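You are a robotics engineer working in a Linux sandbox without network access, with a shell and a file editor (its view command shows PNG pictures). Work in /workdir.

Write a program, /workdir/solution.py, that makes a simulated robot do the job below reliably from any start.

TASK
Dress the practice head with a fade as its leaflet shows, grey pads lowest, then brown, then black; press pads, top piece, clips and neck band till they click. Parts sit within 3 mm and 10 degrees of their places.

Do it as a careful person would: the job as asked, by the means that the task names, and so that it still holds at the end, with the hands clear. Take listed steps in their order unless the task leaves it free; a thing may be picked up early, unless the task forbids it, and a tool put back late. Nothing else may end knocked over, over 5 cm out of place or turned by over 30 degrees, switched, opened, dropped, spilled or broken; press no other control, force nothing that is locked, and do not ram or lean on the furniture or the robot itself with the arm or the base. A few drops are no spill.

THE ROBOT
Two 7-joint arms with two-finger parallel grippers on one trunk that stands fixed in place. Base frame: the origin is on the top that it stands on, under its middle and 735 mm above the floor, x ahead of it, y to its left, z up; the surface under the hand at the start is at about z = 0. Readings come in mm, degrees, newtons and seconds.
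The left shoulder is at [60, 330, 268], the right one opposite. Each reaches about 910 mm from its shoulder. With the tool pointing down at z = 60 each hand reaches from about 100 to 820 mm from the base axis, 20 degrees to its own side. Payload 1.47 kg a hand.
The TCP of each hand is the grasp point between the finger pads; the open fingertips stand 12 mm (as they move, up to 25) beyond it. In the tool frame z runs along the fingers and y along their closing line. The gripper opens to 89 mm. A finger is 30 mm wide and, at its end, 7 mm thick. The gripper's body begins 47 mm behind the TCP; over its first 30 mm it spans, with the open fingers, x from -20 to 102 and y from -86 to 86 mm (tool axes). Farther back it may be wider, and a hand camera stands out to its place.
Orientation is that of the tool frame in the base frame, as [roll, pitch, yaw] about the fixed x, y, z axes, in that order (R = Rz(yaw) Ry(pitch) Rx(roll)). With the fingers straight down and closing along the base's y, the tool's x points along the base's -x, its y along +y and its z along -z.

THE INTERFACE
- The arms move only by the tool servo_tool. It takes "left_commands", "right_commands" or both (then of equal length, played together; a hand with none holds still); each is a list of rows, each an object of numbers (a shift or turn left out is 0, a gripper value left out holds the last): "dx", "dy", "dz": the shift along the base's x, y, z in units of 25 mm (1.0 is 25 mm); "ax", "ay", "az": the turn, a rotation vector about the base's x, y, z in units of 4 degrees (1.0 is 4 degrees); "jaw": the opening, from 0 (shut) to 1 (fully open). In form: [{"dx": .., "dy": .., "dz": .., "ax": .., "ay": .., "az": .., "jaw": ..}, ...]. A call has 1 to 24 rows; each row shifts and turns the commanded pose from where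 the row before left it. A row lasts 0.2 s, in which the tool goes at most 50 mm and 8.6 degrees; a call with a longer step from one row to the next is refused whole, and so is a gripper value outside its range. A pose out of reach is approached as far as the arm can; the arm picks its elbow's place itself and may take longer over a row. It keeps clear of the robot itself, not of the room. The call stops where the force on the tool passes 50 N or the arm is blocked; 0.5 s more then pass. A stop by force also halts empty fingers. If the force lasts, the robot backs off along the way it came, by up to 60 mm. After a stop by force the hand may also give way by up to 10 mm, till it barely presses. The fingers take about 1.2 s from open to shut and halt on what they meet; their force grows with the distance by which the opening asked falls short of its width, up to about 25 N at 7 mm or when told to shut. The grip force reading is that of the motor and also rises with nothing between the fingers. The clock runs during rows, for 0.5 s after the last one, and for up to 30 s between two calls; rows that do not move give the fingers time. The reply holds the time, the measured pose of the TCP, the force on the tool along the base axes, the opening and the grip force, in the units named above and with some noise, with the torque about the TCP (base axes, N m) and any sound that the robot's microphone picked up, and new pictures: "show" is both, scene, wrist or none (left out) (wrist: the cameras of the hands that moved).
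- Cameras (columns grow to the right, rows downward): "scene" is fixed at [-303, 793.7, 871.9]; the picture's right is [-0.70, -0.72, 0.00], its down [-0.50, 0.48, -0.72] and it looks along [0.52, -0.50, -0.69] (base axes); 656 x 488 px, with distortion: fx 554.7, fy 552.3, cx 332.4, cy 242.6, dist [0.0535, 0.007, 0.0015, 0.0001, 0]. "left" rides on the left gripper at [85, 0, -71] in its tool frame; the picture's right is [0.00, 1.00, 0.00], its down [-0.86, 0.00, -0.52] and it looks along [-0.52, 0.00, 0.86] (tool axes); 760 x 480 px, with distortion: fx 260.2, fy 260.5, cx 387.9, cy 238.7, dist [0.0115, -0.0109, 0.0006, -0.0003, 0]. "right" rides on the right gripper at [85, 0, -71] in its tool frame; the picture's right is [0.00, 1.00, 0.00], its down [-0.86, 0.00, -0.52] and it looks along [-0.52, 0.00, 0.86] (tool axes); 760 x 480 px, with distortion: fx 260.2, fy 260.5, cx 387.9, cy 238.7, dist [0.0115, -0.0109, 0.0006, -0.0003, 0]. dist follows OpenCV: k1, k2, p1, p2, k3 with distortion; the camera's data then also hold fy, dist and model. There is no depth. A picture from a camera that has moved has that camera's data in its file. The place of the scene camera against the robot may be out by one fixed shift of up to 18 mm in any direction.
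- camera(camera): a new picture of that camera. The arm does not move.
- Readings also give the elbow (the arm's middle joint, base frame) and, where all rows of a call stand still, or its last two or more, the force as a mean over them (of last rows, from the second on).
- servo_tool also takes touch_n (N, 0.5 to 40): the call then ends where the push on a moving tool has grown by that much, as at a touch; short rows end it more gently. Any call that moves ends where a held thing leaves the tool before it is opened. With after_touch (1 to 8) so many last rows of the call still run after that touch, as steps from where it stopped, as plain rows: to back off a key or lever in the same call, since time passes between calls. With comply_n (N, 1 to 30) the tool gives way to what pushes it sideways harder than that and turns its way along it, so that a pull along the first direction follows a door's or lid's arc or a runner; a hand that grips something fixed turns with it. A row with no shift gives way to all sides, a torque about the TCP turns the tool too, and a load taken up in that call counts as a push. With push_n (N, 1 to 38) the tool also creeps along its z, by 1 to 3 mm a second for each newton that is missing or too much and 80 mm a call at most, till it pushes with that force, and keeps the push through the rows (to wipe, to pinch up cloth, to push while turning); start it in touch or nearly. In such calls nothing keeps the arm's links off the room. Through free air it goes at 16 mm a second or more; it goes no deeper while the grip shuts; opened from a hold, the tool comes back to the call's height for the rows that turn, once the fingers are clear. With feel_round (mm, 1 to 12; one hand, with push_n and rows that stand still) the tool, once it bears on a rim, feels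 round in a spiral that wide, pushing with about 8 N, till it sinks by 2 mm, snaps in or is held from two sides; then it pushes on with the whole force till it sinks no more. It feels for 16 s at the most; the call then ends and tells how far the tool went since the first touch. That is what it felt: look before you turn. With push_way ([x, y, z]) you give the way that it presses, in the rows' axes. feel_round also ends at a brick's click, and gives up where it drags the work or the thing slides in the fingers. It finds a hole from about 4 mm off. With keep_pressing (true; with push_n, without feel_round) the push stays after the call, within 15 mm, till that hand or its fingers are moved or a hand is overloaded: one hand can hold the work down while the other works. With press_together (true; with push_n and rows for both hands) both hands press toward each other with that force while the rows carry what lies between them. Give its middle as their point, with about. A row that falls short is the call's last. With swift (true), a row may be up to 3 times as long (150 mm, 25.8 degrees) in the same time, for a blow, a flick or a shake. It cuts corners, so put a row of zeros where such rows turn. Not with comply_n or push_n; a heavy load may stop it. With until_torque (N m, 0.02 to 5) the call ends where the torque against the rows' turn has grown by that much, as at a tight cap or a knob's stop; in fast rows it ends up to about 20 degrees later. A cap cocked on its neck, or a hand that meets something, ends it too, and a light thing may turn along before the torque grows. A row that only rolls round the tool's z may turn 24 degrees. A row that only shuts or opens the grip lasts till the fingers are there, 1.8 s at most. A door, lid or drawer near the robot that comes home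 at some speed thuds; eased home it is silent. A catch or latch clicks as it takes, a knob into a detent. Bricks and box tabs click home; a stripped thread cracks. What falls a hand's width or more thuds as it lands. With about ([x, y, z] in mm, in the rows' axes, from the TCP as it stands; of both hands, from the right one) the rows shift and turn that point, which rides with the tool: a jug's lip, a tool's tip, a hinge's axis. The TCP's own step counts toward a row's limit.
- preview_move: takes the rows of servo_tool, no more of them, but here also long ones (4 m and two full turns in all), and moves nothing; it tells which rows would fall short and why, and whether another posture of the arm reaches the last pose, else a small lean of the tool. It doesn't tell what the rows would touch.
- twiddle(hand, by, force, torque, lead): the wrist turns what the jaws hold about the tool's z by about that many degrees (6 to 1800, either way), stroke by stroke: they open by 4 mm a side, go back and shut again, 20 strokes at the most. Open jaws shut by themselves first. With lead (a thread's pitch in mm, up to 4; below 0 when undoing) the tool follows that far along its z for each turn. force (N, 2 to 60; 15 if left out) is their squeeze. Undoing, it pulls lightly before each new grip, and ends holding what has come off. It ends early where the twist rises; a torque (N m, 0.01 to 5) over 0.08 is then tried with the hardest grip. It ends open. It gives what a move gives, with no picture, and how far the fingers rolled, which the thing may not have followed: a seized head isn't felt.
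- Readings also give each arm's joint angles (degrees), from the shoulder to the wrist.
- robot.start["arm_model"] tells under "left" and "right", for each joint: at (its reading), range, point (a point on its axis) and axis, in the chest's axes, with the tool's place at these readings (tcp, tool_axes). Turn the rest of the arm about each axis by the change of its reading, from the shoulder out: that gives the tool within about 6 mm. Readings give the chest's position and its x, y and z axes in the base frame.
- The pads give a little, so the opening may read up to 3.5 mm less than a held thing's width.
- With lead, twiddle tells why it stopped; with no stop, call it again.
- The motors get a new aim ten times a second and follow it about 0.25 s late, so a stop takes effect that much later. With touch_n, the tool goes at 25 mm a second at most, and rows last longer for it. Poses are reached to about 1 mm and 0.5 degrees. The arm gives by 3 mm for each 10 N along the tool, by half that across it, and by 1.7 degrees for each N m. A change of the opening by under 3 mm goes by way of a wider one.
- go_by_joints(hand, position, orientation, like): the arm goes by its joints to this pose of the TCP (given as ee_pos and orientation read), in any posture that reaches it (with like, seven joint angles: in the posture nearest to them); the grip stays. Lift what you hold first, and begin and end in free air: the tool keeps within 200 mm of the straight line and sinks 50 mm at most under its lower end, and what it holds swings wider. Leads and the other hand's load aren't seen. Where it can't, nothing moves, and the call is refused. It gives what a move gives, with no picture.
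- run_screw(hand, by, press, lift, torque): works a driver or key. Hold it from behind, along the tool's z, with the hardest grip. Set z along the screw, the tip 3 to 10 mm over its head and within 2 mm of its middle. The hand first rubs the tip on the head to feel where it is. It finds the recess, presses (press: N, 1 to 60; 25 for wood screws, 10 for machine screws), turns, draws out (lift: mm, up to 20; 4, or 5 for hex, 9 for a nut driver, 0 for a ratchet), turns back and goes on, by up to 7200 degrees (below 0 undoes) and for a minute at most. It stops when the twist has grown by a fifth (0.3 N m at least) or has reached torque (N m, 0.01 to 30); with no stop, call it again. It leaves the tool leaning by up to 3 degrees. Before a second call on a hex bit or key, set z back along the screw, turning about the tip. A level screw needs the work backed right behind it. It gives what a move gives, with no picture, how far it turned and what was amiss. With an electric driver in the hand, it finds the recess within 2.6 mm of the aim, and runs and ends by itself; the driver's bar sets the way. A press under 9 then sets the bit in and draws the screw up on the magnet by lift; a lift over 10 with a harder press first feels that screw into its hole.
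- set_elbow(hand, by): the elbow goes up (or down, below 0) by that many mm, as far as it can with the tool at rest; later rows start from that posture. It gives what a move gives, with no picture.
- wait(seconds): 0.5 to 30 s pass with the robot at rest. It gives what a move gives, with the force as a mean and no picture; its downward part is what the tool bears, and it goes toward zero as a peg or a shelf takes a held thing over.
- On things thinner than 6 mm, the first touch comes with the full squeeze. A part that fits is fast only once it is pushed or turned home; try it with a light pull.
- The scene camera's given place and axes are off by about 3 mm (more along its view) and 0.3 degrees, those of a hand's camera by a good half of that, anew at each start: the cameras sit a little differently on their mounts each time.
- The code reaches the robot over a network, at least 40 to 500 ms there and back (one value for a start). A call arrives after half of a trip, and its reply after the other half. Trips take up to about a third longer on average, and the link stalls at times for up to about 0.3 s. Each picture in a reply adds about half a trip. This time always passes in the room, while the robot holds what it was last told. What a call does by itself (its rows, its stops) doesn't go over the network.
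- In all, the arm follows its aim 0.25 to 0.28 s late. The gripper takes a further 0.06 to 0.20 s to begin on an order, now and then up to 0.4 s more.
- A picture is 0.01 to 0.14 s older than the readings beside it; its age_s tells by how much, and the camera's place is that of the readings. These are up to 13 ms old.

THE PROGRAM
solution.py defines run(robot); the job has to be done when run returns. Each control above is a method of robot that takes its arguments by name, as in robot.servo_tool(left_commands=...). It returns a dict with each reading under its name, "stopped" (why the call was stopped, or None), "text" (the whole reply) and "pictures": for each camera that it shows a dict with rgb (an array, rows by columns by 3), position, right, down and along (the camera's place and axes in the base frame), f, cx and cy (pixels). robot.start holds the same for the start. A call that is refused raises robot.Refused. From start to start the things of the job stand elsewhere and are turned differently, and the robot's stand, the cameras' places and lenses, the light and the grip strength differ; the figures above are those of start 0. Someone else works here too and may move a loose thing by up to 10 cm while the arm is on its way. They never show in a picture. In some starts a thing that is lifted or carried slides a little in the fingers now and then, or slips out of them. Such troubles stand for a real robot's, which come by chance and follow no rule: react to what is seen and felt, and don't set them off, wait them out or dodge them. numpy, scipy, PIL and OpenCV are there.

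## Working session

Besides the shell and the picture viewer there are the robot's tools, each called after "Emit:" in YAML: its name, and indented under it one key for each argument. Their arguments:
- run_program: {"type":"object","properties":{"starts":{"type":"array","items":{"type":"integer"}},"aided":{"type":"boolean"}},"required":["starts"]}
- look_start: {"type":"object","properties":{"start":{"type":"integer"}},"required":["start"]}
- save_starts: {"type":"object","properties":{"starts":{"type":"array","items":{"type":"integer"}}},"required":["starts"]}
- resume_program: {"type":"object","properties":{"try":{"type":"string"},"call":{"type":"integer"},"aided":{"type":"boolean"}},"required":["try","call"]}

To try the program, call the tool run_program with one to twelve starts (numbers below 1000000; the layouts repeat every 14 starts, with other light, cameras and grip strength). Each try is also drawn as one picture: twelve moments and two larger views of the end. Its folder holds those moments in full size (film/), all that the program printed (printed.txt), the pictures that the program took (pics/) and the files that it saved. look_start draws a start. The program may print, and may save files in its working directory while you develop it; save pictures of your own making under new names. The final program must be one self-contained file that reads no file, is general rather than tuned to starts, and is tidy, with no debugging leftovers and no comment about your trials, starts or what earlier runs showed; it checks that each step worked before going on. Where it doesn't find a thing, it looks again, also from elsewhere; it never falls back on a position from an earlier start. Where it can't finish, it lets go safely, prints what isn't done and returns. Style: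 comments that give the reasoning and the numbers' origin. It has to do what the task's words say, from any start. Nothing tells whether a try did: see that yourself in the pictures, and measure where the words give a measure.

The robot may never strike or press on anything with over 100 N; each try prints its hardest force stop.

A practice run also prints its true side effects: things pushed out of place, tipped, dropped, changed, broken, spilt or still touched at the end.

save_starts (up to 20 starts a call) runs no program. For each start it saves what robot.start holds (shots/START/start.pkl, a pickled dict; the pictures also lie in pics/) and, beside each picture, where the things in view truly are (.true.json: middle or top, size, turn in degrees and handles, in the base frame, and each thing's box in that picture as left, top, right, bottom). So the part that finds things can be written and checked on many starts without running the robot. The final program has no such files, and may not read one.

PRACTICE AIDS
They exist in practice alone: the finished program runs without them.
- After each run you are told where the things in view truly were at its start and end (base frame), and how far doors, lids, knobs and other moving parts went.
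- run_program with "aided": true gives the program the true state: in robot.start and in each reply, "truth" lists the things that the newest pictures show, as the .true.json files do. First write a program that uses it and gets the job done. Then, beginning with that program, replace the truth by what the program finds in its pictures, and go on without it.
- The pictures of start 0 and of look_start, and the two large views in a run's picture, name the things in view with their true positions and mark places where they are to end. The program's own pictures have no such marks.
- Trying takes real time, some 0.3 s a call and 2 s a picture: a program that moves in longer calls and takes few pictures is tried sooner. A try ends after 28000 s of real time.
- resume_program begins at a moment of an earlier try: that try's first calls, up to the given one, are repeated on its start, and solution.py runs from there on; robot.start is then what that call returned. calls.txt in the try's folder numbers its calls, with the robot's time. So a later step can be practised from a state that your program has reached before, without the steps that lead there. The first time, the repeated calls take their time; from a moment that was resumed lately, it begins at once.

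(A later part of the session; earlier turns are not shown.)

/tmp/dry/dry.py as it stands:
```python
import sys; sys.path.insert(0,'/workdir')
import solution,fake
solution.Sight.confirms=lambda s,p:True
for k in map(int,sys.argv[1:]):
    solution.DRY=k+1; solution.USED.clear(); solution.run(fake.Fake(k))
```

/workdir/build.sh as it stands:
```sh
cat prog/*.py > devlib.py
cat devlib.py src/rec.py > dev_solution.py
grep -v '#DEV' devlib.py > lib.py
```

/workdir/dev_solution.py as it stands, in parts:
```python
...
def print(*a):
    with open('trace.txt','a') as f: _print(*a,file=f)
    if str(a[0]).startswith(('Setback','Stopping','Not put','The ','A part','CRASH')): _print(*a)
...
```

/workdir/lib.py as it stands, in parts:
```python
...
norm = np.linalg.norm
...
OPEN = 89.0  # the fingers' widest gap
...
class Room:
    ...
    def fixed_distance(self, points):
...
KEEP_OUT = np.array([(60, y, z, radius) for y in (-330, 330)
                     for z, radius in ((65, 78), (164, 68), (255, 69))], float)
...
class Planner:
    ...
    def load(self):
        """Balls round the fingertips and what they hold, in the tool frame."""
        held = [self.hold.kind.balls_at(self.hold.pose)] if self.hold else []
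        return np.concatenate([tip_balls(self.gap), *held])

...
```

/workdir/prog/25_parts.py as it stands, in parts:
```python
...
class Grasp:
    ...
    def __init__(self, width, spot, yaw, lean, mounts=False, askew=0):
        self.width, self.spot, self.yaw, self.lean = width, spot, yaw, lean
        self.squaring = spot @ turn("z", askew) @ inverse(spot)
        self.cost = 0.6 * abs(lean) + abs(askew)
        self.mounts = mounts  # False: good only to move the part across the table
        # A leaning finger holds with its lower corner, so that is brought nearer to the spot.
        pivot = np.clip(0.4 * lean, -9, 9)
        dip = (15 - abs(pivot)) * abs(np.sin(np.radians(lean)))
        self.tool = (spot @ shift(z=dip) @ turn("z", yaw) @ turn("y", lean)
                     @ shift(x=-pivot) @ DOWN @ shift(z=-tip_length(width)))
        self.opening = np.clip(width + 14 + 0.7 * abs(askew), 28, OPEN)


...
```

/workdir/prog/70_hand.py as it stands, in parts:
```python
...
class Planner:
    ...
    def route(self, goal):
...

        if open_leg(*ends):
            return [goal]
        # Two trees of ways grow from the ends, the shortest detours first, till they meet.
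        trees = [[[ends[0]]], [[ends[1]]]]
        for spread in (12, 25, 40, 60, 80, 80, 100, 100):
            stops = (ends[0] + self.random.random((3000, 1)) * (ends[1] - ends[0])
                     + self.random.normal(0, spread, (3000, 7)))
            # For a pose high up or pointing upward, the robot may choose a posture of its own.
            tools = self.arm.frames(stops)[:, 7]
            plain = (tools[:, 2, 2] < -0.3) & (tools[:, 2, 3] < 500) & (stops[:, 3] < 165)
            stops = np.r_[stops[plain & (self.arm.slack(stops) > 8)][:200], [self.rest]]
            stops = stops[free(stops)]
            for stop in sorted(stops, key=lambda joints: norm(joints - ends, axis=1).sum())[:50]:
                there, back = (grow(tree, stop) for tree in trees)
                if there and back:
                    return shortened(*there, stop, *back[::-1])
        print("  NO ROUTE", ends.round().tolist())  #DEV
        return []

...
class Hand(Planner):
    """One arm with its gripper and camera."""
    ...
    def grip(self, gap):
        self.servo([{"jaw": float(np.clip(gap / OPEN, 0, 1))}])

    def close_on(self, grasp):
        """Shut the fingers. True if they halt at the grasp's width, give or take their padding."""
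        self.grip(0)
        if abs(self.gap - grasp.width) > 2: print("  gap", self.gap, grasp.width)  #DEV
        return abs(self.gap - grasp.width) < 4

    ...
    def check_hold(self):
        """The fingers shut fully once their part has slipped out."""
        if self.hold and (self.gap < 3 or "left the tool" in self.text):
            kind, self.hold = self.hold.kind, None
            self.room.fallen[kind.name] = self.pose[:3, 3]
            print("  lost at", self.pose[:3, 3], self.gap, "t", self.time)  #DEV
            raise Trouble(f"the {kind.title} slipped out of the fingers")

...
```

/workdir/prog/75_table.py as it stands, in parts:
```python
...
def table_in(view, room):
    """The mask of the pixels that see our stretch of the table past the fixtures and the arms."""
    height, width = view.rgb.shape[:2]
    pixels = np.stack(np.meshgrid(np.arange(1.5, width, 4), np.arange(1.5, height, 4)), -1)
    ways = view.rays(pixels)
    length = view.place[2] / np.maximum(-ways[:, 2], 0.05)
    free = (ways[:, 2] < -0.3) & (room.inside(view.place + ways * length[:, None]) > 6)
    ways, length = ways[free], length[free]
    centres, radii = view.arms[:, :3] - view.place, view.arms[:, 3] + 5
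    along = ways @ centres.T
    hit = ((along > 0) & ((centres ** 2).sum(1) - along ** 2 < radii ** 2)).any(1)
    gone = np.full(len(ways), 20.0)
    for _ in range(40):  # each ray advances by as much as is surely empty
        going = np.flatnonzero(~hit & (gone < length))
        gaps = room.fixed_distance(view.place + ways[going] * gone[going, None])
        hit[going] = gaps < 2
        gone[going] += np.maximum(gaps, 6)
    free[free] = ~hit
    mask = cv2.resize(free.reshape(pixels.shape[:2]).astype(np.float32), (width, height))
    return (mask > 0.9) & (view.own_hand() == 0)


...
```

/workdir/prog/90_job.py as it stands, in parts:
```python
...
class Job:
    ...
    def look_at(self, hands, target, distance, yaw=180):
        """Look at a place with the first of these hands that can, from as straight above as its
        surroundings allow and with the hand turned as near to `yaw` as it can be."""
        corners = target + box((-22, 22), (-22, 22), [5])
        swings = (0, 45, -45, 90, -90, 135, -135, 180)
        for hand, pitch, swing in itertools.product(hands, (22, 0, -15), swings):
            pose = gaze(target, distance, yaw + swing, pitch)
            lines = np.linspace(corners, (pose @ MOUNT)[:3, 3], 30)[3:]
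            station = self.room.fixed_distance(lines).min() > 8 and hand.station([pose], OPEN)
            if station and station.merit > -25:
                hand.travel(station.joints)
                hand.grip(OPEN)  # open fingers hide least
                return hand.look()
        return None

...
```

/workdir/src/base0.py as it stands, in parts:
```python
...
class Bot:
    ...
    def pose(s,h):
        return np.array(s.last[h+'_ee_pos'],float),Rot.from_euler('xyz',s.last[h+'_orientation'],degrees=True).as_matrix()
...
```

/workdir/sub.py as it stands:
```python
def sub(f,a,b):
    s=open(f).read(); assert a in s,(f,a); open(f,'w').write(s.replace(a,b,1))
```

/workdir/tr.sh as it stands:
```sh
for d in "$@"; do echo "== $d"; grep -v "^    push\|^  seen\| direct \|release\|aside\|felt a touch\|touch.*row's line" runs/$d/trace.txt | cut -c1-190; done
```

View /workdir/v/a.jpg

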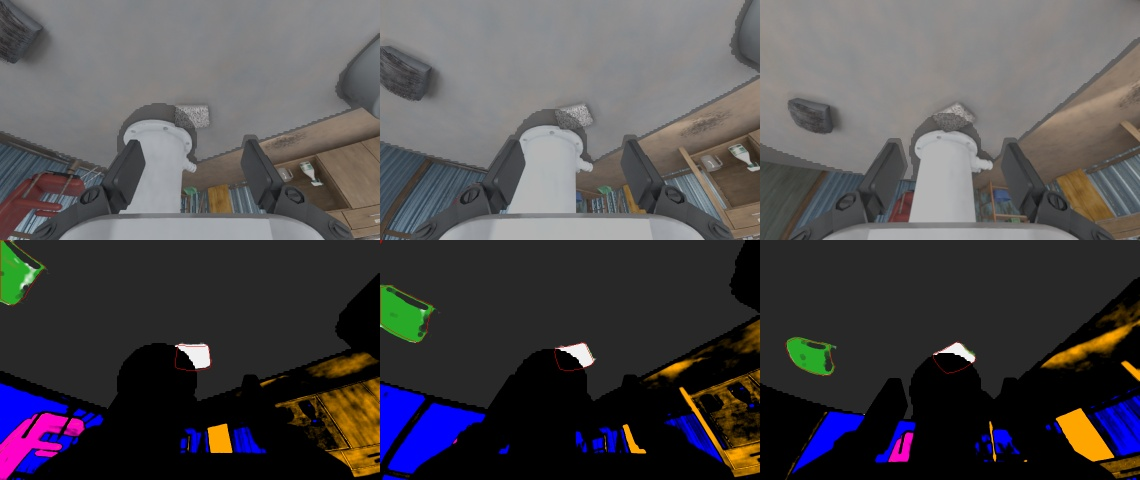

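```bash
cd /workdir && python - <<'EOF'
from sub import sub
sub('prog/75_table.py','''    along = ways @ centres.T
    hit = ((along > 0) & ((centres ** 2).sum(1) - along ** 2 < radii ** 2)).any(1)
''','''    along = ways @ centres.T
    nearest = np.clip(along, 0, length[:, None])
    hit = ((centres ** 2).sum(1) + nearest * (nearest - 2 * along) < radii ** 2).any(1)
''')
sub('prog/90_job.py','''            station = self.room.fixed_distance(lines).min() > 8 and hand.station([pose], OPEN)
''','''            columns = norm(lines[5:, :, None, :2] - KEEP_OUT[:, :2], axis=-1) - 60
            in_sight = self.room.fixed_distance(lines).min() > 8 and columns.min() > 0
            station = in_sight and hand.station([pose], OPEN)
''')
EOF
sh build.sh; cat t_all.py | head -30; python t_all.py "088|129|145|16._meas" 18.12;  export OMP_NUM_THREADS=1; (python dry.py 0 0 4 5 > /tmp/a.txt 2>&1 &  python dry.py 0 0 12 > /tmp/b.txt 2>&1; wait); cat /tmp/a.txt /tmp/b.txt; grep -h "RELAY" /tmp/dry/t12.txt
```

```text
from dev import *
import sys
ims=[]; n_ok=collections.Counter(); tt=[]
for r in sys.argv[2:]:
  for n,v in views(r,sys.argv[1]).items():
    if v.P['gap']<25 or (v.P['hold'] and r[:2]!='12') or not v.P['truth'] or v.P['head'] is None: continue
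    room=room_of(v); room.fallen=set(KINDS); t0=time.time(); P=Sight(v,room).parts(); tt.append(time.time()-t0)
    for p in P:
        k,e,t=judge(p,v.P['truth']); d=norm(p.place-v.place); ob=np.degrees(np.arccos(v.place[2]/norm(p.place*[1,1,0]-v.place)))
        if d>380: continue
        ok=bool(k is p.kind and e<8)
        n_ok[kname(p.kind),ok]+=1
        if (not ok and (k is not p.kind or d<260)) or k.upright is not k or k.name in TUFTS: print(r,n,kname(p.kind),'' if ok else 'BAD '+kname(k),'e %.1f d %d ob %d'%(e,d,ob),' '.join('%s %.2f/%.2f/%.2f'%(kname(m.kind),m.overlap,m.fit,m.lead) for m in p.rivals))
        if not ok: ims.append(drawn(v,p.kind,p.pose,text=r+n[:6]+kname(p.kind)))
print(sorted(n_ok.items()),np.mean(tt))
if ims: sheet(ims[:18],6)
18.12 088_measure black BAD black e 12.4 d 233 ob 51 black 0.65/0.50/0.20
18.12 129_measure black BAD black e 9.5 d 218 ob 49 black 0.58/0.41/0.14
[(('black', False), 3), (('black', True), 3), (('grey', True), 6)] 1.5512932141621907
4 cpu 40 calls 368 pics 89 relays 4 The head is dressed.
5 cpu 35 calls 302 pics 76 relays 1 The head is dressed.
12 cpu 48 calls 318 pics 81 relays 2 The head is dressed.
grey right RELAY w 58 lean -36 cost 46 merit -74 [ 78.83 235.13   7.57] t 107.56534898015468 call 72
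grey right RELAY w 58 lean -36 cost 46 merit -66 [ 78.83 235.13   7.57] t 119.54927441235077 call 79
black right RELAY w 62 lean -24 cost 14 merit -28 [308.85  72.09  10.32] t 366.9766764196944 call 257
black right RELAY w 62 lean -24 cost 14 merit -20 [308.85  72.09  10.32] t 373.4870757963577 call 261
```

```bash
cd /workdir && cp dev_solution.py solution.py
```

```text
(no output)
```

Emit:
run_program:
  starts: [12,10]
  aided: true

```text
start 12: the program ran to its end; ended at 796 s after 430 calls; force stops 0; side effects: none; picture: runs/020_start12/film.png
truly, at the start (base frame, mm): stubble pad middle [79.0, 235.0, 7.0], turned 53.0 degrees; stubble pad middle [435.0, 352.0, 7.0], turned 32.0 degrees; stubble pad middle [209.0, 111.0, 7.0], turned -19.0 degrees; short hair pad middle [352.0, 179.0, 10.0], turned -116.0 degrees; short hair pad middle [606.0, 9.0, 10.0], turned 166.0 degrees; short hair pad middle [116.0, -100.0, 10.0], turned -63.0 degrees; long hair pad middle [278.0, 297.0, 11.0], turned -99.0 degrees; long hair pad middle [309.0, 72.0, 11.0], turned -121.0 degrees; long hair pad middle [219.0, -310.0, 11.0], turned -49.0 degrees; top hair piece middle [504.0, 208.0, 24.0], turned -83.0 degrees; orange claw clip middle [393.0, -349.0, 15.0], turned -171.0 degrees; pink claw clip middle [150.0, -199.0, 15.0], turned -111.0 degrees; neck band middle [342.0, -304.0, 28.0], turned 87.0 degrees
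truly, at the end (base frame, mm): stubble pad middle [312.0, -105.0, 178.0], turned -74.0 degrees; stubble pad middle [305.0, -55.0, 194.0], turned -90.0 degrees; stubble pad middle [312.0, -5.0, 178.0], turned -106.0 degrees; short hair pad middle [348.0, 2.0, 203.0], turned -106.0 degrees; short hair pad middle [348.0, -112.0, 203.0], turned -74.0 degrees; short hair pad middle [340.0, -55.0, 221.0], turned -90.0 degrees; long hair pad middle [392.0, -3.0, 213.0], turned -106.0 degrees; long hair pad middle [392.0, -107.0, 213.0], turned -73.0 degrees; long hair pad middle [386.0, -55.0, 230.0], turned -90.0 degrees; top hair piece middle [450.0, -55.0, 192.0], turned -90.0 degrees; orange claw clip middle [458.0, -35.0, 227.0], turned 90.0 degrees; pink claw clip middle [458.0, -75.0, 227.0], turned 90.0 degrees; neck band middle [266.0, -55.0, 117.0], turned 90.0 degrees
The head is dressed.

start 10: the program ran to its end; ended at 775 s after 427 calls; force stops 0; side effects: none; picture: runs/020_start10/film.png
truly, at the start (base frame, mm): stubble pad middle [170.0, -133.0, 7.0], turned -69.0 degrees; stubble pad middle [423.0, 349.0, 7.0], turned 141.0 degrees; stubble pad middle [377.0, -198.0, 7.0], turned -123.0 degrees; short hair pad middle [197.0, 48.0, 10.0], turned 172.0 degrees; short hair pad middle [529.0, 20.0, 10.0], turned -34.0 degrees; short hair pad middle [147.0, -253.0, 10.0], turned -1.0 degrees; long hair pad middle [271.0, 297.0, 11.0], turned -78.0 degrees; long hair pad middle [292.0, 144.0, 11.0], turned -111.0 degrees; long hair pad middle [292.0, -195.0, 11.0], turned -109.0 degrees; top hair piece middle [485.0, 197.0, 24.0], turned -96.0 degrees; orange claw clip middle [411.0, -344.0, 15.0], turned -165.0 degrees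; pink claw clip middle [349.0, -373.0, 15.0], turned 43.0 degrees; neck band middle [233.0, -484.0, 28.0], turned -134.0 degrees; practice head leaflet middle [601.0, -285.0, 133.0], turned -90.0 degrees
truly, at the end (base frame, mm): stubble pad middle [305.0, -55.0, 194.0], turned -90.0 degrees; stubble pad middle [312.0, -5.0, 178.0], turned -106.0 degrees; stubble pad middle [312.0, -105.0, 178.0], turned -73.0 degrees; short hair pad middle [348.0, 2.0, 203.0], turned 73.0 degrees; short hair pad middle [340.0, -55.0, 221.0], turned 90.0 degrees; short hair pad middle [348.0, -112.0, 203.0], turned -74.0 degrees; long hair pad middle [386.0, -55.0, 230.0], turned -89.0 degrees; long hair pad middle [392.0, -3.0, 213.0], turned -106.0 degrees; long hair pad middle [392.0, -106.0, 213.0], turned -74.0 degrees; top hair piece middle [450.0, -55.0, 192.0], turned -90.0 degrees; orange claw clip middle [458.0, -35.0, 227.0], turned 90.0 degrees; pink claw clip middle [458.0, -75.0, 227.0], turned -90.0 degrees; neck band middle [266.0, -55.0, 117.0], turned -90.0 degrees
The head is dressed.
```

```bash
cd /workdir && grep -A14 -m1 "RELAY" runs/020_start12/trace.txt | cut -c1-170; sh tr.sh 020_start12 020_start10 | grep -v home; python t_goes.py runs/020_start12 runs/020_start10 | grep -v "^DIFF.*\[ *-\?[0-9]\+ \+-\?[0-9] [^]]*\]$" | cut -c1-220; python -c "
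from dev import *
L=pickle.load(open('runs/020_start12/log.pkl','rb'))
for P in L[18:32]:
        print(P['name'],round(P['gap'],1),[(t['centre'],t['yaw'],t.get('tilt')) for t in P['truth'] if t['name']=='stubble pad' and t['centre'][2]<170])
"
```

```text
grey right RELAY w 58 lean -42 cost 49 merit -78 [ 76.7 235.7   7.6] t 148.9 call 77
  seen [ 77.7 235.8   7.6] 54 ov 0.86 fit 0.81 lead 0.30 moved 1 0 ERR [-0.2  1.3] 1 085_measure
grey right RELAY w 58 lean -42 cost 49 merit -69 [ 77.7 235.8   7.6] t 176.8 call 85
  confirm [0.46, 0.04, 0.26, 0.65] 089_pick_up
  gap 54.9 58
  aside -25.0 [481.2 381.2   4.2   1.2  -0.5 -45. ]
    REFUSED 94 go_by_joints it found no way there; nothing moved [  1.  23.  56. 106. -21.  35. -35.] [446. 176. 248.]
    REFUSED 96 go_by_joints it found no way there; nothing moved [  1.  23.  56. 106. -21.  35. -35.] [446. 176. 248.]
    REFUSED 97 go_by_joints it found no way there; nothing moved [-13.  12.  74. 113.  10.  37. -12.] [335. 191. 291.]
grey left direct w 43 lean 36 cost 22 merit -43 [480.  380.    7.6] t 221.9 call 106
  seen [484.  384.7   7.6] -35 ov 0.89 fit 0.82 lead 0.20 moved 6 10 ERR [-0.4  0.4] 0 114_measure
grey left direct w 43 lean 36 cost 22 merit -37 [484.  384.7   7.6] t 237.9 call 114
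    push 2.6 -0.0N fast 3 [ 1.6 -0.8] [-0.  -1.5]
    release p=[ 0.2  0.7 -0.4] F=[0.3 1.3 0.2] gap=42.8
brown right direct w 47 lean 0 cost 0 merit -15 [353.7 177.5   9.9] t 280.3 call 136
== 020_start12
right 4 [375.5 -55.    0.8   0.    0.    0.1] [ 0.5  1.7 -2.7 -0.1  0.2  0.1] 0.93
left 4 [374.6 -54.   -0.6   0.    0.   -0.3] [ 0.9 -0.  -0.3  0.2  0.3  0.1] 0.93
head [374.6 -54.   -0.6   0.    0.   -0.3] leaflet [ 514.6 -296.     0.     0.     0.    -2.3] parts 12
    REFUSED 39 go_by_joints it found no way there; nothing moved [-27. -12. 111. 124. -39.  77.   3.] [255.  39. 219.]
    REFUSED 41 go_by_joints it found no way there; nothing moved [-27. -12. 111. 124. -39.  77.   3.] [255.  39. 219.]
grey right RELAY w 58 lean -42 cost 49 merit -78 [ 76.7 235.7   7.6] t 148.9 call 77
grey right RELAY w 58 lean -42 cost 49 merit -69 [ 77.7 235.8   7.6] t 176.8 call 85
  confirm [0.46, 0.04, 0.26, 0.65] 089_pick_up
  gap 54.9 58
    REFUSED 94 go_by_joints it found no way there; nothing moved [  1.  23.  56. 106. -21.  35. -35.] [446. 176. 248.]
    REFUSED 96 go_by_joints it found no way there; nothing moved [  1.  23.  56. 106. -21.  35. -35.] [446. 176. 248.]
    REFUSED 97 go_by_joints it found no way there; nothing moved [-13.  12.  74. 113.  10.  37. -12.] [335. 191. 291.]
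  slid [-0.1  0.4  0.7] 0.22 0.2 0.48 55 216_carry_to
  slid [0.  0.3 0.7] 0.27 0.26 0.49 55 219_set_on
black right RELAY w 62 lean -24 cost 14 merit -29 [309.6  72.6  10.3] t 544.0 call 286
black right RELAY w 62 lean -24 cost 14 merit -21 [308.7  72.4  10.3] t 551.6 call 290
The head is dressed.
== 020_start10
right 4 [375.3 -55.    0.6   0.    0.    0.1] [ 0.3  0.1 -2.  -0.1  0.1  0.1] 0.85
left 4 [375.1 -53.6   0.5   0.    0.   -0.1] [ 0.   0.2  0.1 -0.1  0.   0. ] 0.87
head [375.1 -53.6   0.5   0.    0.   -0.1] leaflet [ 507.1 -283.6    0.     0.     0.    -0.1] parts 12
    REFUSED 35 go_by_joints it found no way there; nothing moved [  46.  -47.    8.  171. -116.    8. -103.] [257.  38. 218.]
    REFUSED 37 go_by_joints it found no way there; nothing moved [  46.  -47.    8.  171. -116.    8. -103.] [257.  38. 218.]
grey left RELAY w 43 lean -24 cost 14 merit -31 [ 376.2 -198.1    7.6] t 135.8 call 71
grey left RELAY w 43 lean -24 cost 14 merit -23 [ 377.6 -196.6    7.6] t 143.1 call 76
brown left RELAY w 47 lean -24 cost 14 merit -50 [ 146.7 -251.8    9.9] t 319.4 call 175
brown left RELAY w 47 lean -36 cost 22 merit -44 [ 146.3 -252.3    9.9] t 338.7 call 182
black left RELAY w 48.5 lean -12 cost 7 merit -19 [ 292.  -194.3   10.3] t 507.0 call 279
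black left RELAY w 48.5 lean -12 cost 7 merit -11 [ 290.8 -193.9   10.3] t 523.0 call 286
The head is dressed.
{'ok': 256, 'REF': 7, 'DIFF': 8}
bow [  0.1   1.9   4.6  31.8 102.  125.7 162.6]
sink [ 0.   0.   0.   0.   2.9 12.1 33.2]
self [ 23.   40.   49.5 145.  217.5 230.8 253. ]
len [  5.3  12.2  22.1  48.6  99.6 208.8 270.5]
slack [ 9.8 15.5 31.  57.6 77.3 88.5 90.9]
q4 [ 41.   52.1  71.8 115.  148.2 165.5 171.2]
|q6| [  4.3  17.4  32.7  66.2  89.3 113.8 121.4]
dev [0.2 0.3 0.4 1.6 3.8 5.1 6. ]
REF 39 r bow 15 sink 0 (60, 27, 12, 'oth') len 100 slack 57 [ 10  13  56 128   2  44 -97] [-27 -12 111 124 -39  77   3] 
REF 41 r bow 4 sink 0 (60, 27, 12, 'oth') len 50 slack 57 [ -9   1  83 126 -19  61 -47] [-27 -12 111 124 -39  77   3] 
REF 94 r bow 114 sink 0 (59, 36, 10, 'oth') len 121 slack 75 [-43 -22 118 136 100  44  57] [  1  23  56 106 -21  35 -35] 
REF 96 r bow 34 sink 0 (70, 36, 10, 'oth') len 60 slack 75 [-27   0  93 121  40  39  12] [  1  23  56 106 -21  35 -35] 
REF 97 r bow 9 sink 0 (70, 36, 10, 'oth') len 30 slack 68 [-27   0  93 121  40  39  12] [-13  12  74 113  10  37 -12] 
REF 35 l bow 108 sink 0 (47, 27, 8, 'up') len 93 slack 10 [-57 -20  62 146  23  47  26] [-46 -47  -8 171 116   8 103] 
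REF 37 l bow 39 sink 0 (47, 27, 8, 'up') len 47 slack 10 [-50 -33  25 159  68  26  65] [-46 -47  -8 171 116   8 103] 
070_carry_to 43.0 [([79.0, 235.0, 7.0], 53.0, 1)]
073_set_on 43.0 [([79.0, 235.0, 7.0], 53.0, 1)]
085_measure 89.0 [([79.0, 235.0, 7.0], 53.0, 1)]
089_pick_up 89.0 [([79.0, 235.0, 7.0], 53.0, 1)]
092_pick_up 54.9 [([75.0, 241.0, 7.0], 42.0, 2)]
102_put_down 55.0 [([440.0, 340.0, 72.0], -34.0, 2)]
114_measure 88.4 [([484.0, 384.0, 7.0], -35.0, 1)]
120_pick_up 56.3 [([484.0, 384.0, 7.0], -35.0, 1)]
123_pick_up 42.8 [([485.0, 384.0, 8.0], -35.0, 2)]
129_carry_to 42.8 []
132_set_on 42.8 []
145_measure 88.3 []
149_pick_up 60.5 []
152_pick_up 46.5 []
```

```bash
cd /workdir && grep "POSTURE" runs/0*/trace.txt | cut -c1-170; python - <<'EOF'
from sub import sub
sub('prog/70_hand.py','return abs(self.gap - grasp.width) < 4','return abs(self.gap - grasp.width) < 4 + abs(grasp.askew) / 2')
sub('prog/25_parts.py','self.width, self.spot, self.yaw, self.lean = width, spot, yaw, lean','self.width, self.spot, self.yaw, self.lean, self.askew = width, spot, yaw, lean, askew')
EOF
sh build.sh; export OMP_NUM_THREADS=1; (timeout 570 python dry.py 0 1 100 101 102 103 104 105 106 107 108 123 > /tmp/a.txt 2>&1 &  timeout 570 python dry.py 0 1 110 111 112 113 114 115 116 117 118 119 > /tmp/b.txt 2>&1; wait); cat /tmp/a.txt /tmp/b.txt
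```

```text
runs/010_start0/trace.txt:POSTURE [-28.5   1.1 -37.6 133.8   1.9  44.1  67.6] [-51.3   0.9 -14.7 134.    0.9  44.   68.4]
runs/011_start0/trace.txt:POSTURE [-17.1  -0.5 102.9 127.2 -30.7  73.1 -37. ] [-31.7  -0.7 117.5 126.9 -30.6  73.3 -37.1]
runs/011_start0/trace.txt:POSTURE [-86.2   2.   -1.4 123.7  16.5  50.9 -18.3] [-73.6   2.1 -14.4 123.6  17.2  51.1 -18.9]
runs/011_start2/trace.txt:POSTURE [ -14.4   -0.2   69.7   95.8    0.2   84.2 -104.9] [ -33.2   -2.    87.4   95.9    2.    84.2 -106. ]
runs/011_start2/trace.txt:POSTURE [ 26.8   1.5 -26.2 135.2  20.8  61.9  31.4] [  4.4   1.3  -3.7 135.3  20.   61.7  31.8]
runs/011_start2/trace.txt:POSTURE [ -27.5   40.7 -173.9  109.7 -128.    48.    13.5] [ -82.8   50.2 -158.2  103.5 -119.9   16.8   41.2]
runs/011_start3/trace.txt:POSTURE [ -79.5    7.1 -128.5   27.5  -59.7   44.1  -13.1] [ -92.9    6.5 -116.1   24.6  -57.4   44.6  -14.6]
runs/011_start3/trace.txt:POSTURE [  44.4    2.2   -0.5  100.3  -13.9   36.1 -106.3] [  31.2    2.3   13.3  100.4  -15.3   36.2 -105.3]
runs/011_start3/trace.txt:POSTURE [ 10.9  -2.5  -2.1 148.   58.2  44.9  52.3] [ 22.9  -2.9 -13.9 148.3  57.6  44.2  53.1]
runs/011_start3/trace.txt:POSTURE [  33.   -19.1  -85.9   83.4   34.1   65.2 -121.9] [ 42.5 -45.4 -70.1  85.1  -5.8  58.9 -99.5]
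runs/011_start3/trace.txt:POSTURE [  -2.2    1.    -2.5  137.6   32.3   49.4 -117.1] [ -21.2    1.    16.7  137.6   31.8   49.3 -116.9]
runs/012_start6/trace.txt:POSTURE [ 74.7 -12.  -87.6 108.3  -4.6  88.2 -10.7] [ 71.2  -6.4 -87.1 108.6   0.1  88.  -15.5]
runs/013_start0/trace.txt:POSTURE [ 139.1   56.1 -145.4  161.6 -136.9  -53.3  144. ] [ 145.    52.3 -147.6  160.6 -141.5  -49.5  150. ]
runs/014_start0/trace.txt:POSTURE [ 82.2 -29.9 -64.9 141.5 -97.7 122.5 115.7] [  85.8  -34.8  -66.9  142.1 -100.8  127.2  114.9]
runs/014_start0/trace.txt:POSTURE [  90.6  -29.4  -64.9  144.3 -100.5  101.9  -40.6] [  94.8  -34.4  -67.4  144.7 -103.1  106.9  -41.4]
runs/014_start0/trace.txt:POSTURE [  65.5  -37.1  -69.8  142.1 -118.3  110.4    2.3] [  68.3  -42.5  -71.   142.7 -122.   115.     0.1]
runs/016_start4/trace.txt:POSTURE [ 37.9 -59.8  80.   75.4   1.7 121.8  57.1] [ 33.8 -72.3  67.5  75.1  11.7 123.1  45.1]
runs/016_start6/trace.txt:POSTURE [-82.8 -31.9  65.2 142.4  99.2 124.1 -10.4] [-87.1 -37.2  67.4 142.3 102.3 129.5  -9.2]
runs/016_start6/trace.txt:POSTURE [-80.5 -14.   84.4  93.7  13.9  74.7 -73.1] [-79.8  -7.3  88.2  93.6   6.4  73.6 -68.2]
runs/016_start7/trace.txt:POSTURE [ 129.8   36.7 -143.4  162.1 -153.   -51.9  114.9] [ 137.9   33.2 -147.8  161.2 -157.6  -49.9  122.6]
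runs/017_start2/trace.txt:POSTURE [-114.5  -81.8   46.   168.4   62.5  121.   -50.3] [-119.9  -87.1   48.   167.7   63.4  127.4  -54. ]
runs/017_start2/trace.txt:POSTURE [-144.1   75.7  139.5  155.2  -39.    95.  -144.3] [-149.    72.7  141.5  156.1  -36.5   91.7 -148. ]
runs/017_start2/trace.txt:POSTURE [-121.8  -60.6   38.6  154.    46.2  114.7   -0. ] [-127.2  -64.4   41.4  153.3   47.3  118.8   -4. ]
runs/018_start4/trace.txt:POSTURE [  50.5  -36.4  -93.1   69.4 -105.5  -94.   149.4] [ 10.2 -54.1 -55.6 107.2  66.   84.9 -33.2]
runs/018_start4/trace.txt:POSTURE [ 91.3 -42.5  41.1  96.2 -21.5 119.8 115.8] [  3.9 -88.8   7.5  94.4  29.4 126.5  38.1]
runs/018_start4/trace.txt:POSTURE [ 81.8 -81.6  36.7 156.7  -1.2  83.2  58.2] [  50.5 -107.4   41.7  155.    24.4   91.3   25.3]
runs/018_start4/trace.txt:POSTURE [ 67.3 -48.  -57.8 149.4 -29.7  68.2  86.4] [ 70.8 -52.1 -60.1 148.7 -33.5  70.9  90. ]
runs/018_start4/trace.txt:POSTURE [ 77.6 -44.7 -59.  130.1 -36.5  85.4  90.4] [ 81.7 -49.3 -60.2 129.4 -40.   88.7  93.7]
runs/018_start8/trace.txt:POSTURE [ 101.8   25.6 -104.9  158.6  -17.5   60.4  136.4] [ 103.8   20.7 -107.9  157.9  -22.5   62.1  140.8]
runs/019_start2/trace.txt:POSTURE [  53.2   36.6 -101.6  110.9  -51.1  137.3  159.3] [  45.7   59.7 -108.5  114.1  -43.4  120.8  144.3]
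runs/019_start2/trace.txt:POSTURE [ 98.4 -43.6   5.9  99.2 105.7 -82.4 -79.8] [ 28.5 -73.9   2.5 130.5  -1.8  37.8  49.4]
runs/019_start2/trace.txt:POSTURE [153.7 -31.8 -69.   96.9 118.9  10.2   4.7] [ 72.5  -6.3 -12.  103.  122.9  35.8  30.1]
runs/019_start2/trace.txt:POSTURE [ 63.8 -49.6  -1.9 131.1  44.1  14.2   8.7] [ 77.8 -51.5 -11.8 134.2  10.8   8.6  33.8]
runs/019_start2/trace.txt:POSTURE [ 36.  -53.2 -15.3 151.8 108.1  65.4 -41.6] [ 90.2 -76.9 -34.3 148.9  94.4  17.  -53.4]
100 cpu 34 calls 304 pics 81 relays 2 The head is dressed.
101 cpu 36 calls 361 pics 89 relays 4 The head is dressed.
102 cpu 61 calls 341 pics 82 relays 2 Setback: no hand can get at the pink clip. | The head is dressed.
103 cpu 31 calls 351 pics 88 relays 4 The head is dressed.
104 cpu 21 calls 304 pics 77 relays 1 The head is dressed.
105 cpu 52 calls 358 pics 96 relays 2 Setback: no hand can get at the pink clip. | Setback: the pink clip didn't show clearly where it was expected. | Stopping: dev.
106 cpu 32 calls 309 pics 77 relays 1 The head is dressed.
107 cpu 20 calls 308 pics 78 relays 1 The head is dressed.
108 cpu 77 calls 429 pics 104 relays 4 The head is dressed.
123 cpu 25 calls 328 pics 85 relays 3 OUT OF REACH | The head is dressed.
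110 cpu 28 calls 322 pics 81 relays 2 The head is dressed.
111 cpu 23 calls 319 pics 77 relays 1 The head is dressed.
112 cpu 19 calls 303 pics 76 relays 1 The head is dressed.
113 cpu 17 calls 285 pics 78 relays 2 The head is dressed.
114 cpu 25 calls 318 pics 81 relays 2 The head is dressed.
115 cpu 27 calls 322 pics 81 relays 2 The head is dressed.
116 cpu 34 calls 355 pics 89 relays 4 The head is dressed.
117 cpu 21 calls 299 pics 76 relays 1 The head is dressed.
118 cpu 25 calls 305 pics 77 relays 1 The head is dressed.
119 cpu 35 calls 362 pics 88 relays 4 OUT OF REACH | The head is dressed.
```

```bash
cd /workdir && grep -B3 -A3 "lost at" runs/0*/trace.txt | grep -v "push\|seen" | cut -c6-230; cat prog/78_held.py
```

```text
016_start6/trace.txt-grey left direct w 43 lean -24 cost 14 merit -36 [293.1 409.7   7.6] t 75.2 call 31
016_start6/trace.txt-    # 41 go_by_joints stopped (left hand): the held thing left the tool; the commanded pose is now the measured one
016_start6/trace.txt:  lost at [499.1 423.8 229.1] 0.0 t 95.0
016_start6/trace.txt-Setback: the grey pad slipped out of the fingers.
016_start6/trace.txt-grey left direct w 43 lean 12 cost 7 merit -55 [ 390.3 -309.4    7.6] t 95.0 call 41

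016_start6/trace.txt-brown right direct w 47 lean 0 cost 0 merit -43 [548.6  25.1   9.9] t 401.4 call 224
016_start6/trace.txt-    # 233 servo_tool stopped in row 6 (right hand): the held thing left the tool; the commanded pose is now the measured one
016_start6/trace.txt:  lost at [548.6  25.4 125.8] 0.1 t 417.7
016_start6/trace.txt-Setback: the brown pad slipped out of the fingers.
016_start6/trace.txt-brown right direct w 47 lean 0 cost 0 merit -35 [579.3  44.2   9.9] t 422.6 call 238

016_start7/trace.txt-band right direct w 26 lean -12 cost 7 merit -20 [ 362.7 -353.    28.3] t 821.5 call 409
016_start7/trace.txt-    # 417 servo_tool stopped in row 3 (right hand): the held thing left the tool; the commanded pose is now the measured one
016_start7/trace.txt:  lost at [ 380.8 -355.2  168.3] 0.0 t 840.1
016_start7/trace.txt-Setback: the neck band slipped out of the fingers.
016_start7/trace.txt-band right direct w 26 lean -12 cost 7 merit -28 [ 361.7 -354.6   28.3] t 846.6 call 422


# ----------------------------------------------------------------------- a part in the fingers

class Hold:
    """A part in a hand. The first picture is taken as it is grasped, while its pose is known;
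    later ones are compared with that to see how far it has slid."""

    HALF, PLAY = 10, 32  # half a patch's width and how far it is looked for, in pixels

    def __init__(self, kind, grasp, pose, view):
        self.kind, self.grasp, self.view = kind, grasp, view
        self.first = self.pose = pose  # in the tool frame
        self.touched_early = False  # on its way down to the table

    def patches(self, now):
        """Points on the part's outline and on its face, in the tool frame, each with a map of how
        well the patch round it matches the new picture nearby."""
        before, pieces = self.view, carry(self.first, self.kind.pieces)
        mask = before.shadow(carry(before.tool, pieces), 3) & (1 - before.own_hand(2))
        # An edge may be light on dark in one picture and dark on light in the next.
        marks = [(point, "slope") for point in outline(before, pieces, before.tool, 10)[0]]
        if self.kind.colour in ROWS:
            middle = carry(self.first, [0, 0, -SKULL_RADIUS])
            marks += [(top, "detail") for top in pieces[:, 1::2].mean(1)
                      if (top - middle) @ (MOUNT[:3, 3] - top) > 0]
        for point, look in marks:
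            def cut(image, half):
                return cv2.getRectSubPix(image.astype(np.float32), (2 * half + 1,) * 2,
                                         tuple(before.project(carry(before.tool, point))))

            counted = np.round(cut(mask, self.HALF))
            if counted.mean() > 0.45:
                yield point, np.nan_to_num(cv2.matchTemplate(
                    cut(getattr(now, look), self.HALF + self.PLAY),
                    cut(getattr(before, look), self.HALF), cv2.TM_CCOEFF_NORMED, mask=counted))

    def update(self, now):
        """Follow the part in a new picture: its patches vote on how it has moved. Between flat
        pads it can only slide along them and pivot."""
        found = list(self.patches(now))
        if not found:
            return
        points, maps = map(np.array, zip(*found))
        pivot, pixels = shift(z=tip_length(self.grasp.width) - 4), now.project(carry(now.tool, points))

        def votes(trials):
            moves = pivot @ turn("y", trials[:, 2]) @ inverse(pivot)
            moves[:, [0, 2], 3] += trials[:, :2]
            moved = (moves[:, :3] @ np.c_[points, np.ones(len(points))].T).transpose(2, 0, 1)
            steps = now.project(carry(now.tool, moved)) - pixels[:, None]
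            likeness = [sample(image, step[None] + self.PLAY)[0] for image, step in zip(maps, steps)]
            return moves, np.mean(likeness, 0) - 0.004 * norm(trials, axis=1), steps

        trials = box(np.arange(-10, 10.1, 1), np.arange(-4, 12.1, 0.5), np.arange(-18, 19, 2))
        for step in (0.3, 0.1, 0):
            moves, score, steps = votes(trials)
            best = score.argmax()
            trials = trials[best] + step * box(*[range(-5, 6)] * 3)
        # Along the camera's line of sight the pose is unsure by a millimetre or two, so it is
        # only changed for a move that shows in the picture.
        known = now.project(carry(now.tool @ self.pose @ inverse(self.first), points)) - pixels
        moved = norm(steps[:, best] - known, axis=1).mean()
        self.dev = (trials.mean(0), score[best], votes(np.zeros((1, 3)))[1][0], moved, len(points))  #DEV
        if score[best] < 0.3 or moved > 1.5: print("  slid", *[np.round(x, 2) for x in self.dev], now.tag)  #DEV
        if score[best] > 0.25 and moved > 1.5:
            self.pose = moves[best] @ self.first
```

```bash
cd /workdir && python - <<'EOF'
from sub import sub
sub('prog/70_hand.py','''            # For a pose high up or pointing upward, the robot may choose a posture of its own.
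            tools = self.arm.frames(stops)[:, 7]
            plain = (tools[:, 2, 2] < -0.3) & (tools[:, 2, 3] < 500) & (stops[:, 3] < 165)
''','''            # With the tool pointing up or the elbow low, the robot may choose another posture.
            frames = self.arm.frames(stops)
            elbows, tools = frames[:, 4, 2, 3], frames[:, 7]
            plain = (tools[:, 2, 2] < -0.3) & (elbows > np.maximum(tools[:, 2, 3], 420))
''')
EOF
cat > src/drop.py <<'EOF'

RNG=np.random.default_rng(); DROPS=collections.Counter()
_go=Hand.go
def go(self,goal,halvings=3):
    if self.hold and halvings==3 and not self.other.hold and DROPS[len(self.robot.job.done)]<1 and RNG.random()<PDROP:
        DROPS[len(self.robot.job.done)]+=1
        _go(self,self.joints+(goal-self.joints)*RNG.uniform(.1,1),2)
        print('The test drops the',self.hold.kind.title,'at',self.pose[:3,3].round(),'tilt %.0f'%np.degrees(np.arccos((self.pose@self.hold.pose)[2,2])))
        self.grip(self.gap+12); self.grip(0); self.check_hold()
    return _go(self,goal,halvings)
Hand.go=go
PDROP=.4
EOF
sh build.sh; cat dev_solution.py src/drop.py > solution.py
```

```text
(no output)
```

Emit:
run_program:
  starts: [0,3,6]
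  aided: true

```text
start 0: the program ran to its end; ended at 410 s after 206 calls; force stops 0; side effects: none; picture: runs/021_start0/film.png
truly, at the start (base frame, mm): stubble pad middle [247.0, 390.0, 7.0], turned 170.0 degrees; stubble pad middle [187.0, 598.0, 7.0], turned -143.0 degrees; stubble pad middle [451.0, -234.0, 7.0], turned -28.0 degrees; short hair pad middle [271.0, 251.0, 10.0], turned 158.0 degrees; short hair pad middle [364.0, 538.0, 10.0], turned 25.0 degrees; short hair pad middle [373.0, -22.0, 10.0], turned -154.0 degrees; long hair pad middle [134.0, 475.0, 11.0], turned -55.0 degrees; long hair pad middle [335.0, 421.0, 11.0], turned -106.0 degrees; long hair pad middle [122.0, -56.0, 11.0], turned -84.0 degrees; top hair piece middle [493.0, 365.0, 24.0], turned -105.0 degrees; orange claw clip middle [351.0, -125.0, 15.0], turned 6.0 degrees; pink claw clip middle [214.0, 34.0, 15.0], turned -72.0 degrees; neck band middle [256.0, -229.0, 28.0], turned 18.0 degrees; practice head leaflet middle [601.0, -138.0, 133.0], turned -90.0 degrees
truly, at the end (base frame, mm): stubble pad middle [286.0, 597.0, 7.0], turned 117.0 degrees; stubble pad middle [241.0, -80.0, 8.0], turned -44.0 degrees; short hair pad middle [271.0, 251.0, 10.0], turned 158.0 degrees; short hair pad middle [364.0, 538.0, 10.0], turned 25.0 degrees; short hair pad middle [373.0, -22.0, 10.0], turned -154.0 degrees; long hair pad middle [122.0, -56.0, 11.0], turned -84.0 degrees; orange claw clip middle [351.0, -125.0, 15.0], turned 6.0 degrees; pink claw clip middle [214.0, 34.0, 15.0], turned -72.0 degrees; neck band middle [256.0, -229.0, 28.0], turned 18.0 degrees
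The test drops the grey pad at [293. 623. 107.] tilt 12
Setback: the grey pad slipped out of the fingers.
The test drops the grey pad at [ 452. -210.  131.] tilt 2
Setback: the grey pad slipped out of the fingers.
Setback: the hands can't meet to turn the grey pad over.
Setback: the hands can't meet to turn the grey pad over.
Setback: the hands can't meet to turn the grey pad over.
Setback: the hands can't meet to turn the grey pad over.
Setback: the hands can't meet to turn the grey pad over.
Setback: the hands can't meet to turn the grey pad over.
Stopping: dev.
Not put on: grey pad, grey pad, brown pad, brown pad, brown pad, black pad, black pad, black pad, top piece, orange clip, pink clip, neck band.

start 3: the program ran to its end; ended at 1007 s after 493 calls; force stops 0; side effects: head upper1 on the floor; picture: runs/021_start3/film.png
truly, at the start (base frame, mm): stubble pad middle [145.0, 168.0, 7.0], turned 84.0 degrees; stubble pad middle [484.0, 368.0, 7.0], turned 179.0 degrees; short hair pad middle [273.0, 245.0, 10.0], turned -75.0 degrees; short hair pad middle [378.0, 178.0, 10.0], turned -111.0 degrees; short hair pad middle [194.0, -104.0, 10.0], turned 91.0 degrees; long hair pad middle [329.0, 377.0, 11.0], turned -65.0 degrees; long hair pad middle [397.0, 276.0, 11.0], turned -76.0 degrees; long hair pad middle [279.0, -289.0, 11.0], turned -78.0 degrees; top hair piece middle [529.0, 225.0, 24.0], turned -72.0 degrees; orange claw clip middle [374.0, -309.0, 15.0], turned 84.0 degrees; pink claw clip middle [305.0, -371.0, 15.0], turned 102.0 degrees; neck band middle [554.0, 83.0, 28.0], turned -32.0 degrees
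truly, at the end (base frame, mm): stubble pad middle [312.0, -55.0, 178.0], turned -74.0 degrees; stubble pad middle [312.0, 45.0, 178.0], turned -106.0 degrees; stubble pad middle [305.0, -5.0, 194.0], turned -90.0 degrees; short hair pad middle [340.0, -5.0, 221.0], turned -91.0 degrees; short hair pad middle [348.0, -62.0, 203.0], turned -73.0 degrees; short hair pad middle [348.0, 52.0, 203.0], turned 75.0 degrees; long hair pad middle [277.0, 278.0, 11.0], turned 0.0 degrees; long hair pad middle [392.0, 47.0, 213.0], turned -106.0 degrees; top hair piece middle [529.0, 225.0, 24.0], turned -72.0 degrees; orange claw clip middle [374.0, -309.0, 15.0], turned 84.0 degrees; pink claw clip middle [305.0, -371.0, 15.0], turned 102.0 degrees; neck band middle [554.0, 83.0, 28.0], turned -32.0 degrees
The test drops the grey pad at [161.  74. 133.] tilt 28
Setback: the grey pad slipped out of the fingers.
Setback: the grey pad didn't show clearly where it was expected.
Setback: the fingers didn't get hold of the grey pad.
Setback: the grey pad didn't show clearly where it was expected.
Setback: the right arm stopped: stopped (right hand): the arm was blocked (arm near the robot's body); the commanded pose is now the measured one.
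The test drops the grey pad at [161. 141. 116.] tilt 2
Setback: the grey pad slipped out of the fingers.
Setback: the grey pad didn't show clearly where it was expected.
The test drops the black pad at [406.  97. 282.] tilt 34
Setback: the black pad slipped out of the fingers.
The test drops the black pad at [443.  21. 322.] tilt 8
Setback: the black pad slipped out of the fingers.
Setback: the hands can't meet to turn the black pad over.
Setback: the hands can't meet to turn the black pad over.
Setback: the hands can't meet to turn the black pad over.
Setback: the hands can't meet to turn the black pad over.
Setback: the hands can't meet to turn the black pad over.
Setback: the black pad slipped out of the fingers.
Stopping: dev.
Not put on: black pad, black pad, top piece, orange clip, pink clip, neck band.

start 6: the program ran to its end; ended at 627 s after 328 calls; force stops 0; side effects: none; picture: runs/021_start6/film.png
truly, at the start (base frame, mm): stubble pad middle [163.0, 438.0, 7.0], turned -118.0 degrees; stubble pad middle [294.0, 410.0, 7.0], turned 72.0 degrees; stubble pad middle [392.0, -309.0, 7.0], turned -164.0 degrees; short hair pad middle [71.0, 171.0, 10.0], turned 47.0 degrees; short hair pad middle [548.0, 26.0, 10.0], turned -65.0 degrees; short hair pad middle [430.0, -191.0, 10.0], turned 23.0 degrees; long hair pad middle [271.0, 292.0, 11.0], turned -64.0 degrees; long hair pad middle [380.0, 239.0, 11.0], turned -68.0 degrees; long hair pad middle [258.0, -169.0, 11.0], turned -109.0 degrees; top hair piece middle [510.0, 278.0, 24.0], turned -99.0 degrees; orange claw clip middle [225.0, -380.0, 15.0], turned 46.0 degrees; pink claw clip middle [183.0, -255.0, 15.0], turned -70.0 degrees; neck band middle [250.0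, -69.0, 28.0], turned 165.0 degrees
truly, at the end (base frame, mm): stubble pad middle [305.0, 45.0, 194.0], turned -90.0 degrees; stubble pad middle [312.0, -5.0, 178.0], turned -73.0 degrees; short hair pad middle [348.0, 102.0, 203.0], turned 74.0 degrees; short hair pad middle [380.0, -200.0, 10.0], turned 90.0 degrees; short hair pad middle [372.0, -62.0, 10.0], turned 21.0 degrees; long hair pad middle [258.0, -169.0, 11.0], turned -109.0 degrees; top hair piece middle [510.0, 278.0, 24.0], turned -99.0 degrees; orange claw clip middle [225.0, -380.0, 15.0], turned 46.0 degrees; pink claw clip middle [183.0, -255.0, 15.0], turned -70.0 degrees; neck band middle [250.0, -69.0, 28.0], turned 165.0 degrees
The test drops the grey pad at [432. -38. 375.] tilt 33
Setback: the grey pad slipped out of the fingers.
Setback: the grey pad slipped out of the fingers.
Setback: the grey pad didn't show clearly where it was expected.
The test drops the grey pad at [ 359. -129.   93.] tilt 17
Setback: the grey pad slipped out of the fingers.
The test drops the brown pad at [ 451. -126.  274.] tilt 11
Setback: the brown pad slipped out of the fingers.
The test drops the brown pad at [473.  93. 359.] tilt 18
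Setback: the brown pad slipped out of the fingers.
Setback: the brown pad is no longer where it was.
Setback: the brown pad didn't show clearly where it was expected.
Setback: the hands can't meet to turn the brown pad over.
Setback: the brown pad is no longer where it was.
Setback: the brown pad is no longer where it was.
Setback: the hands can't meet to turn the brown pad over.
Stopping: dev.
Not put on: brown pad, brown pad, black pad, black pad, black pad, top piece, orange clip, pink clip, neck band.
```

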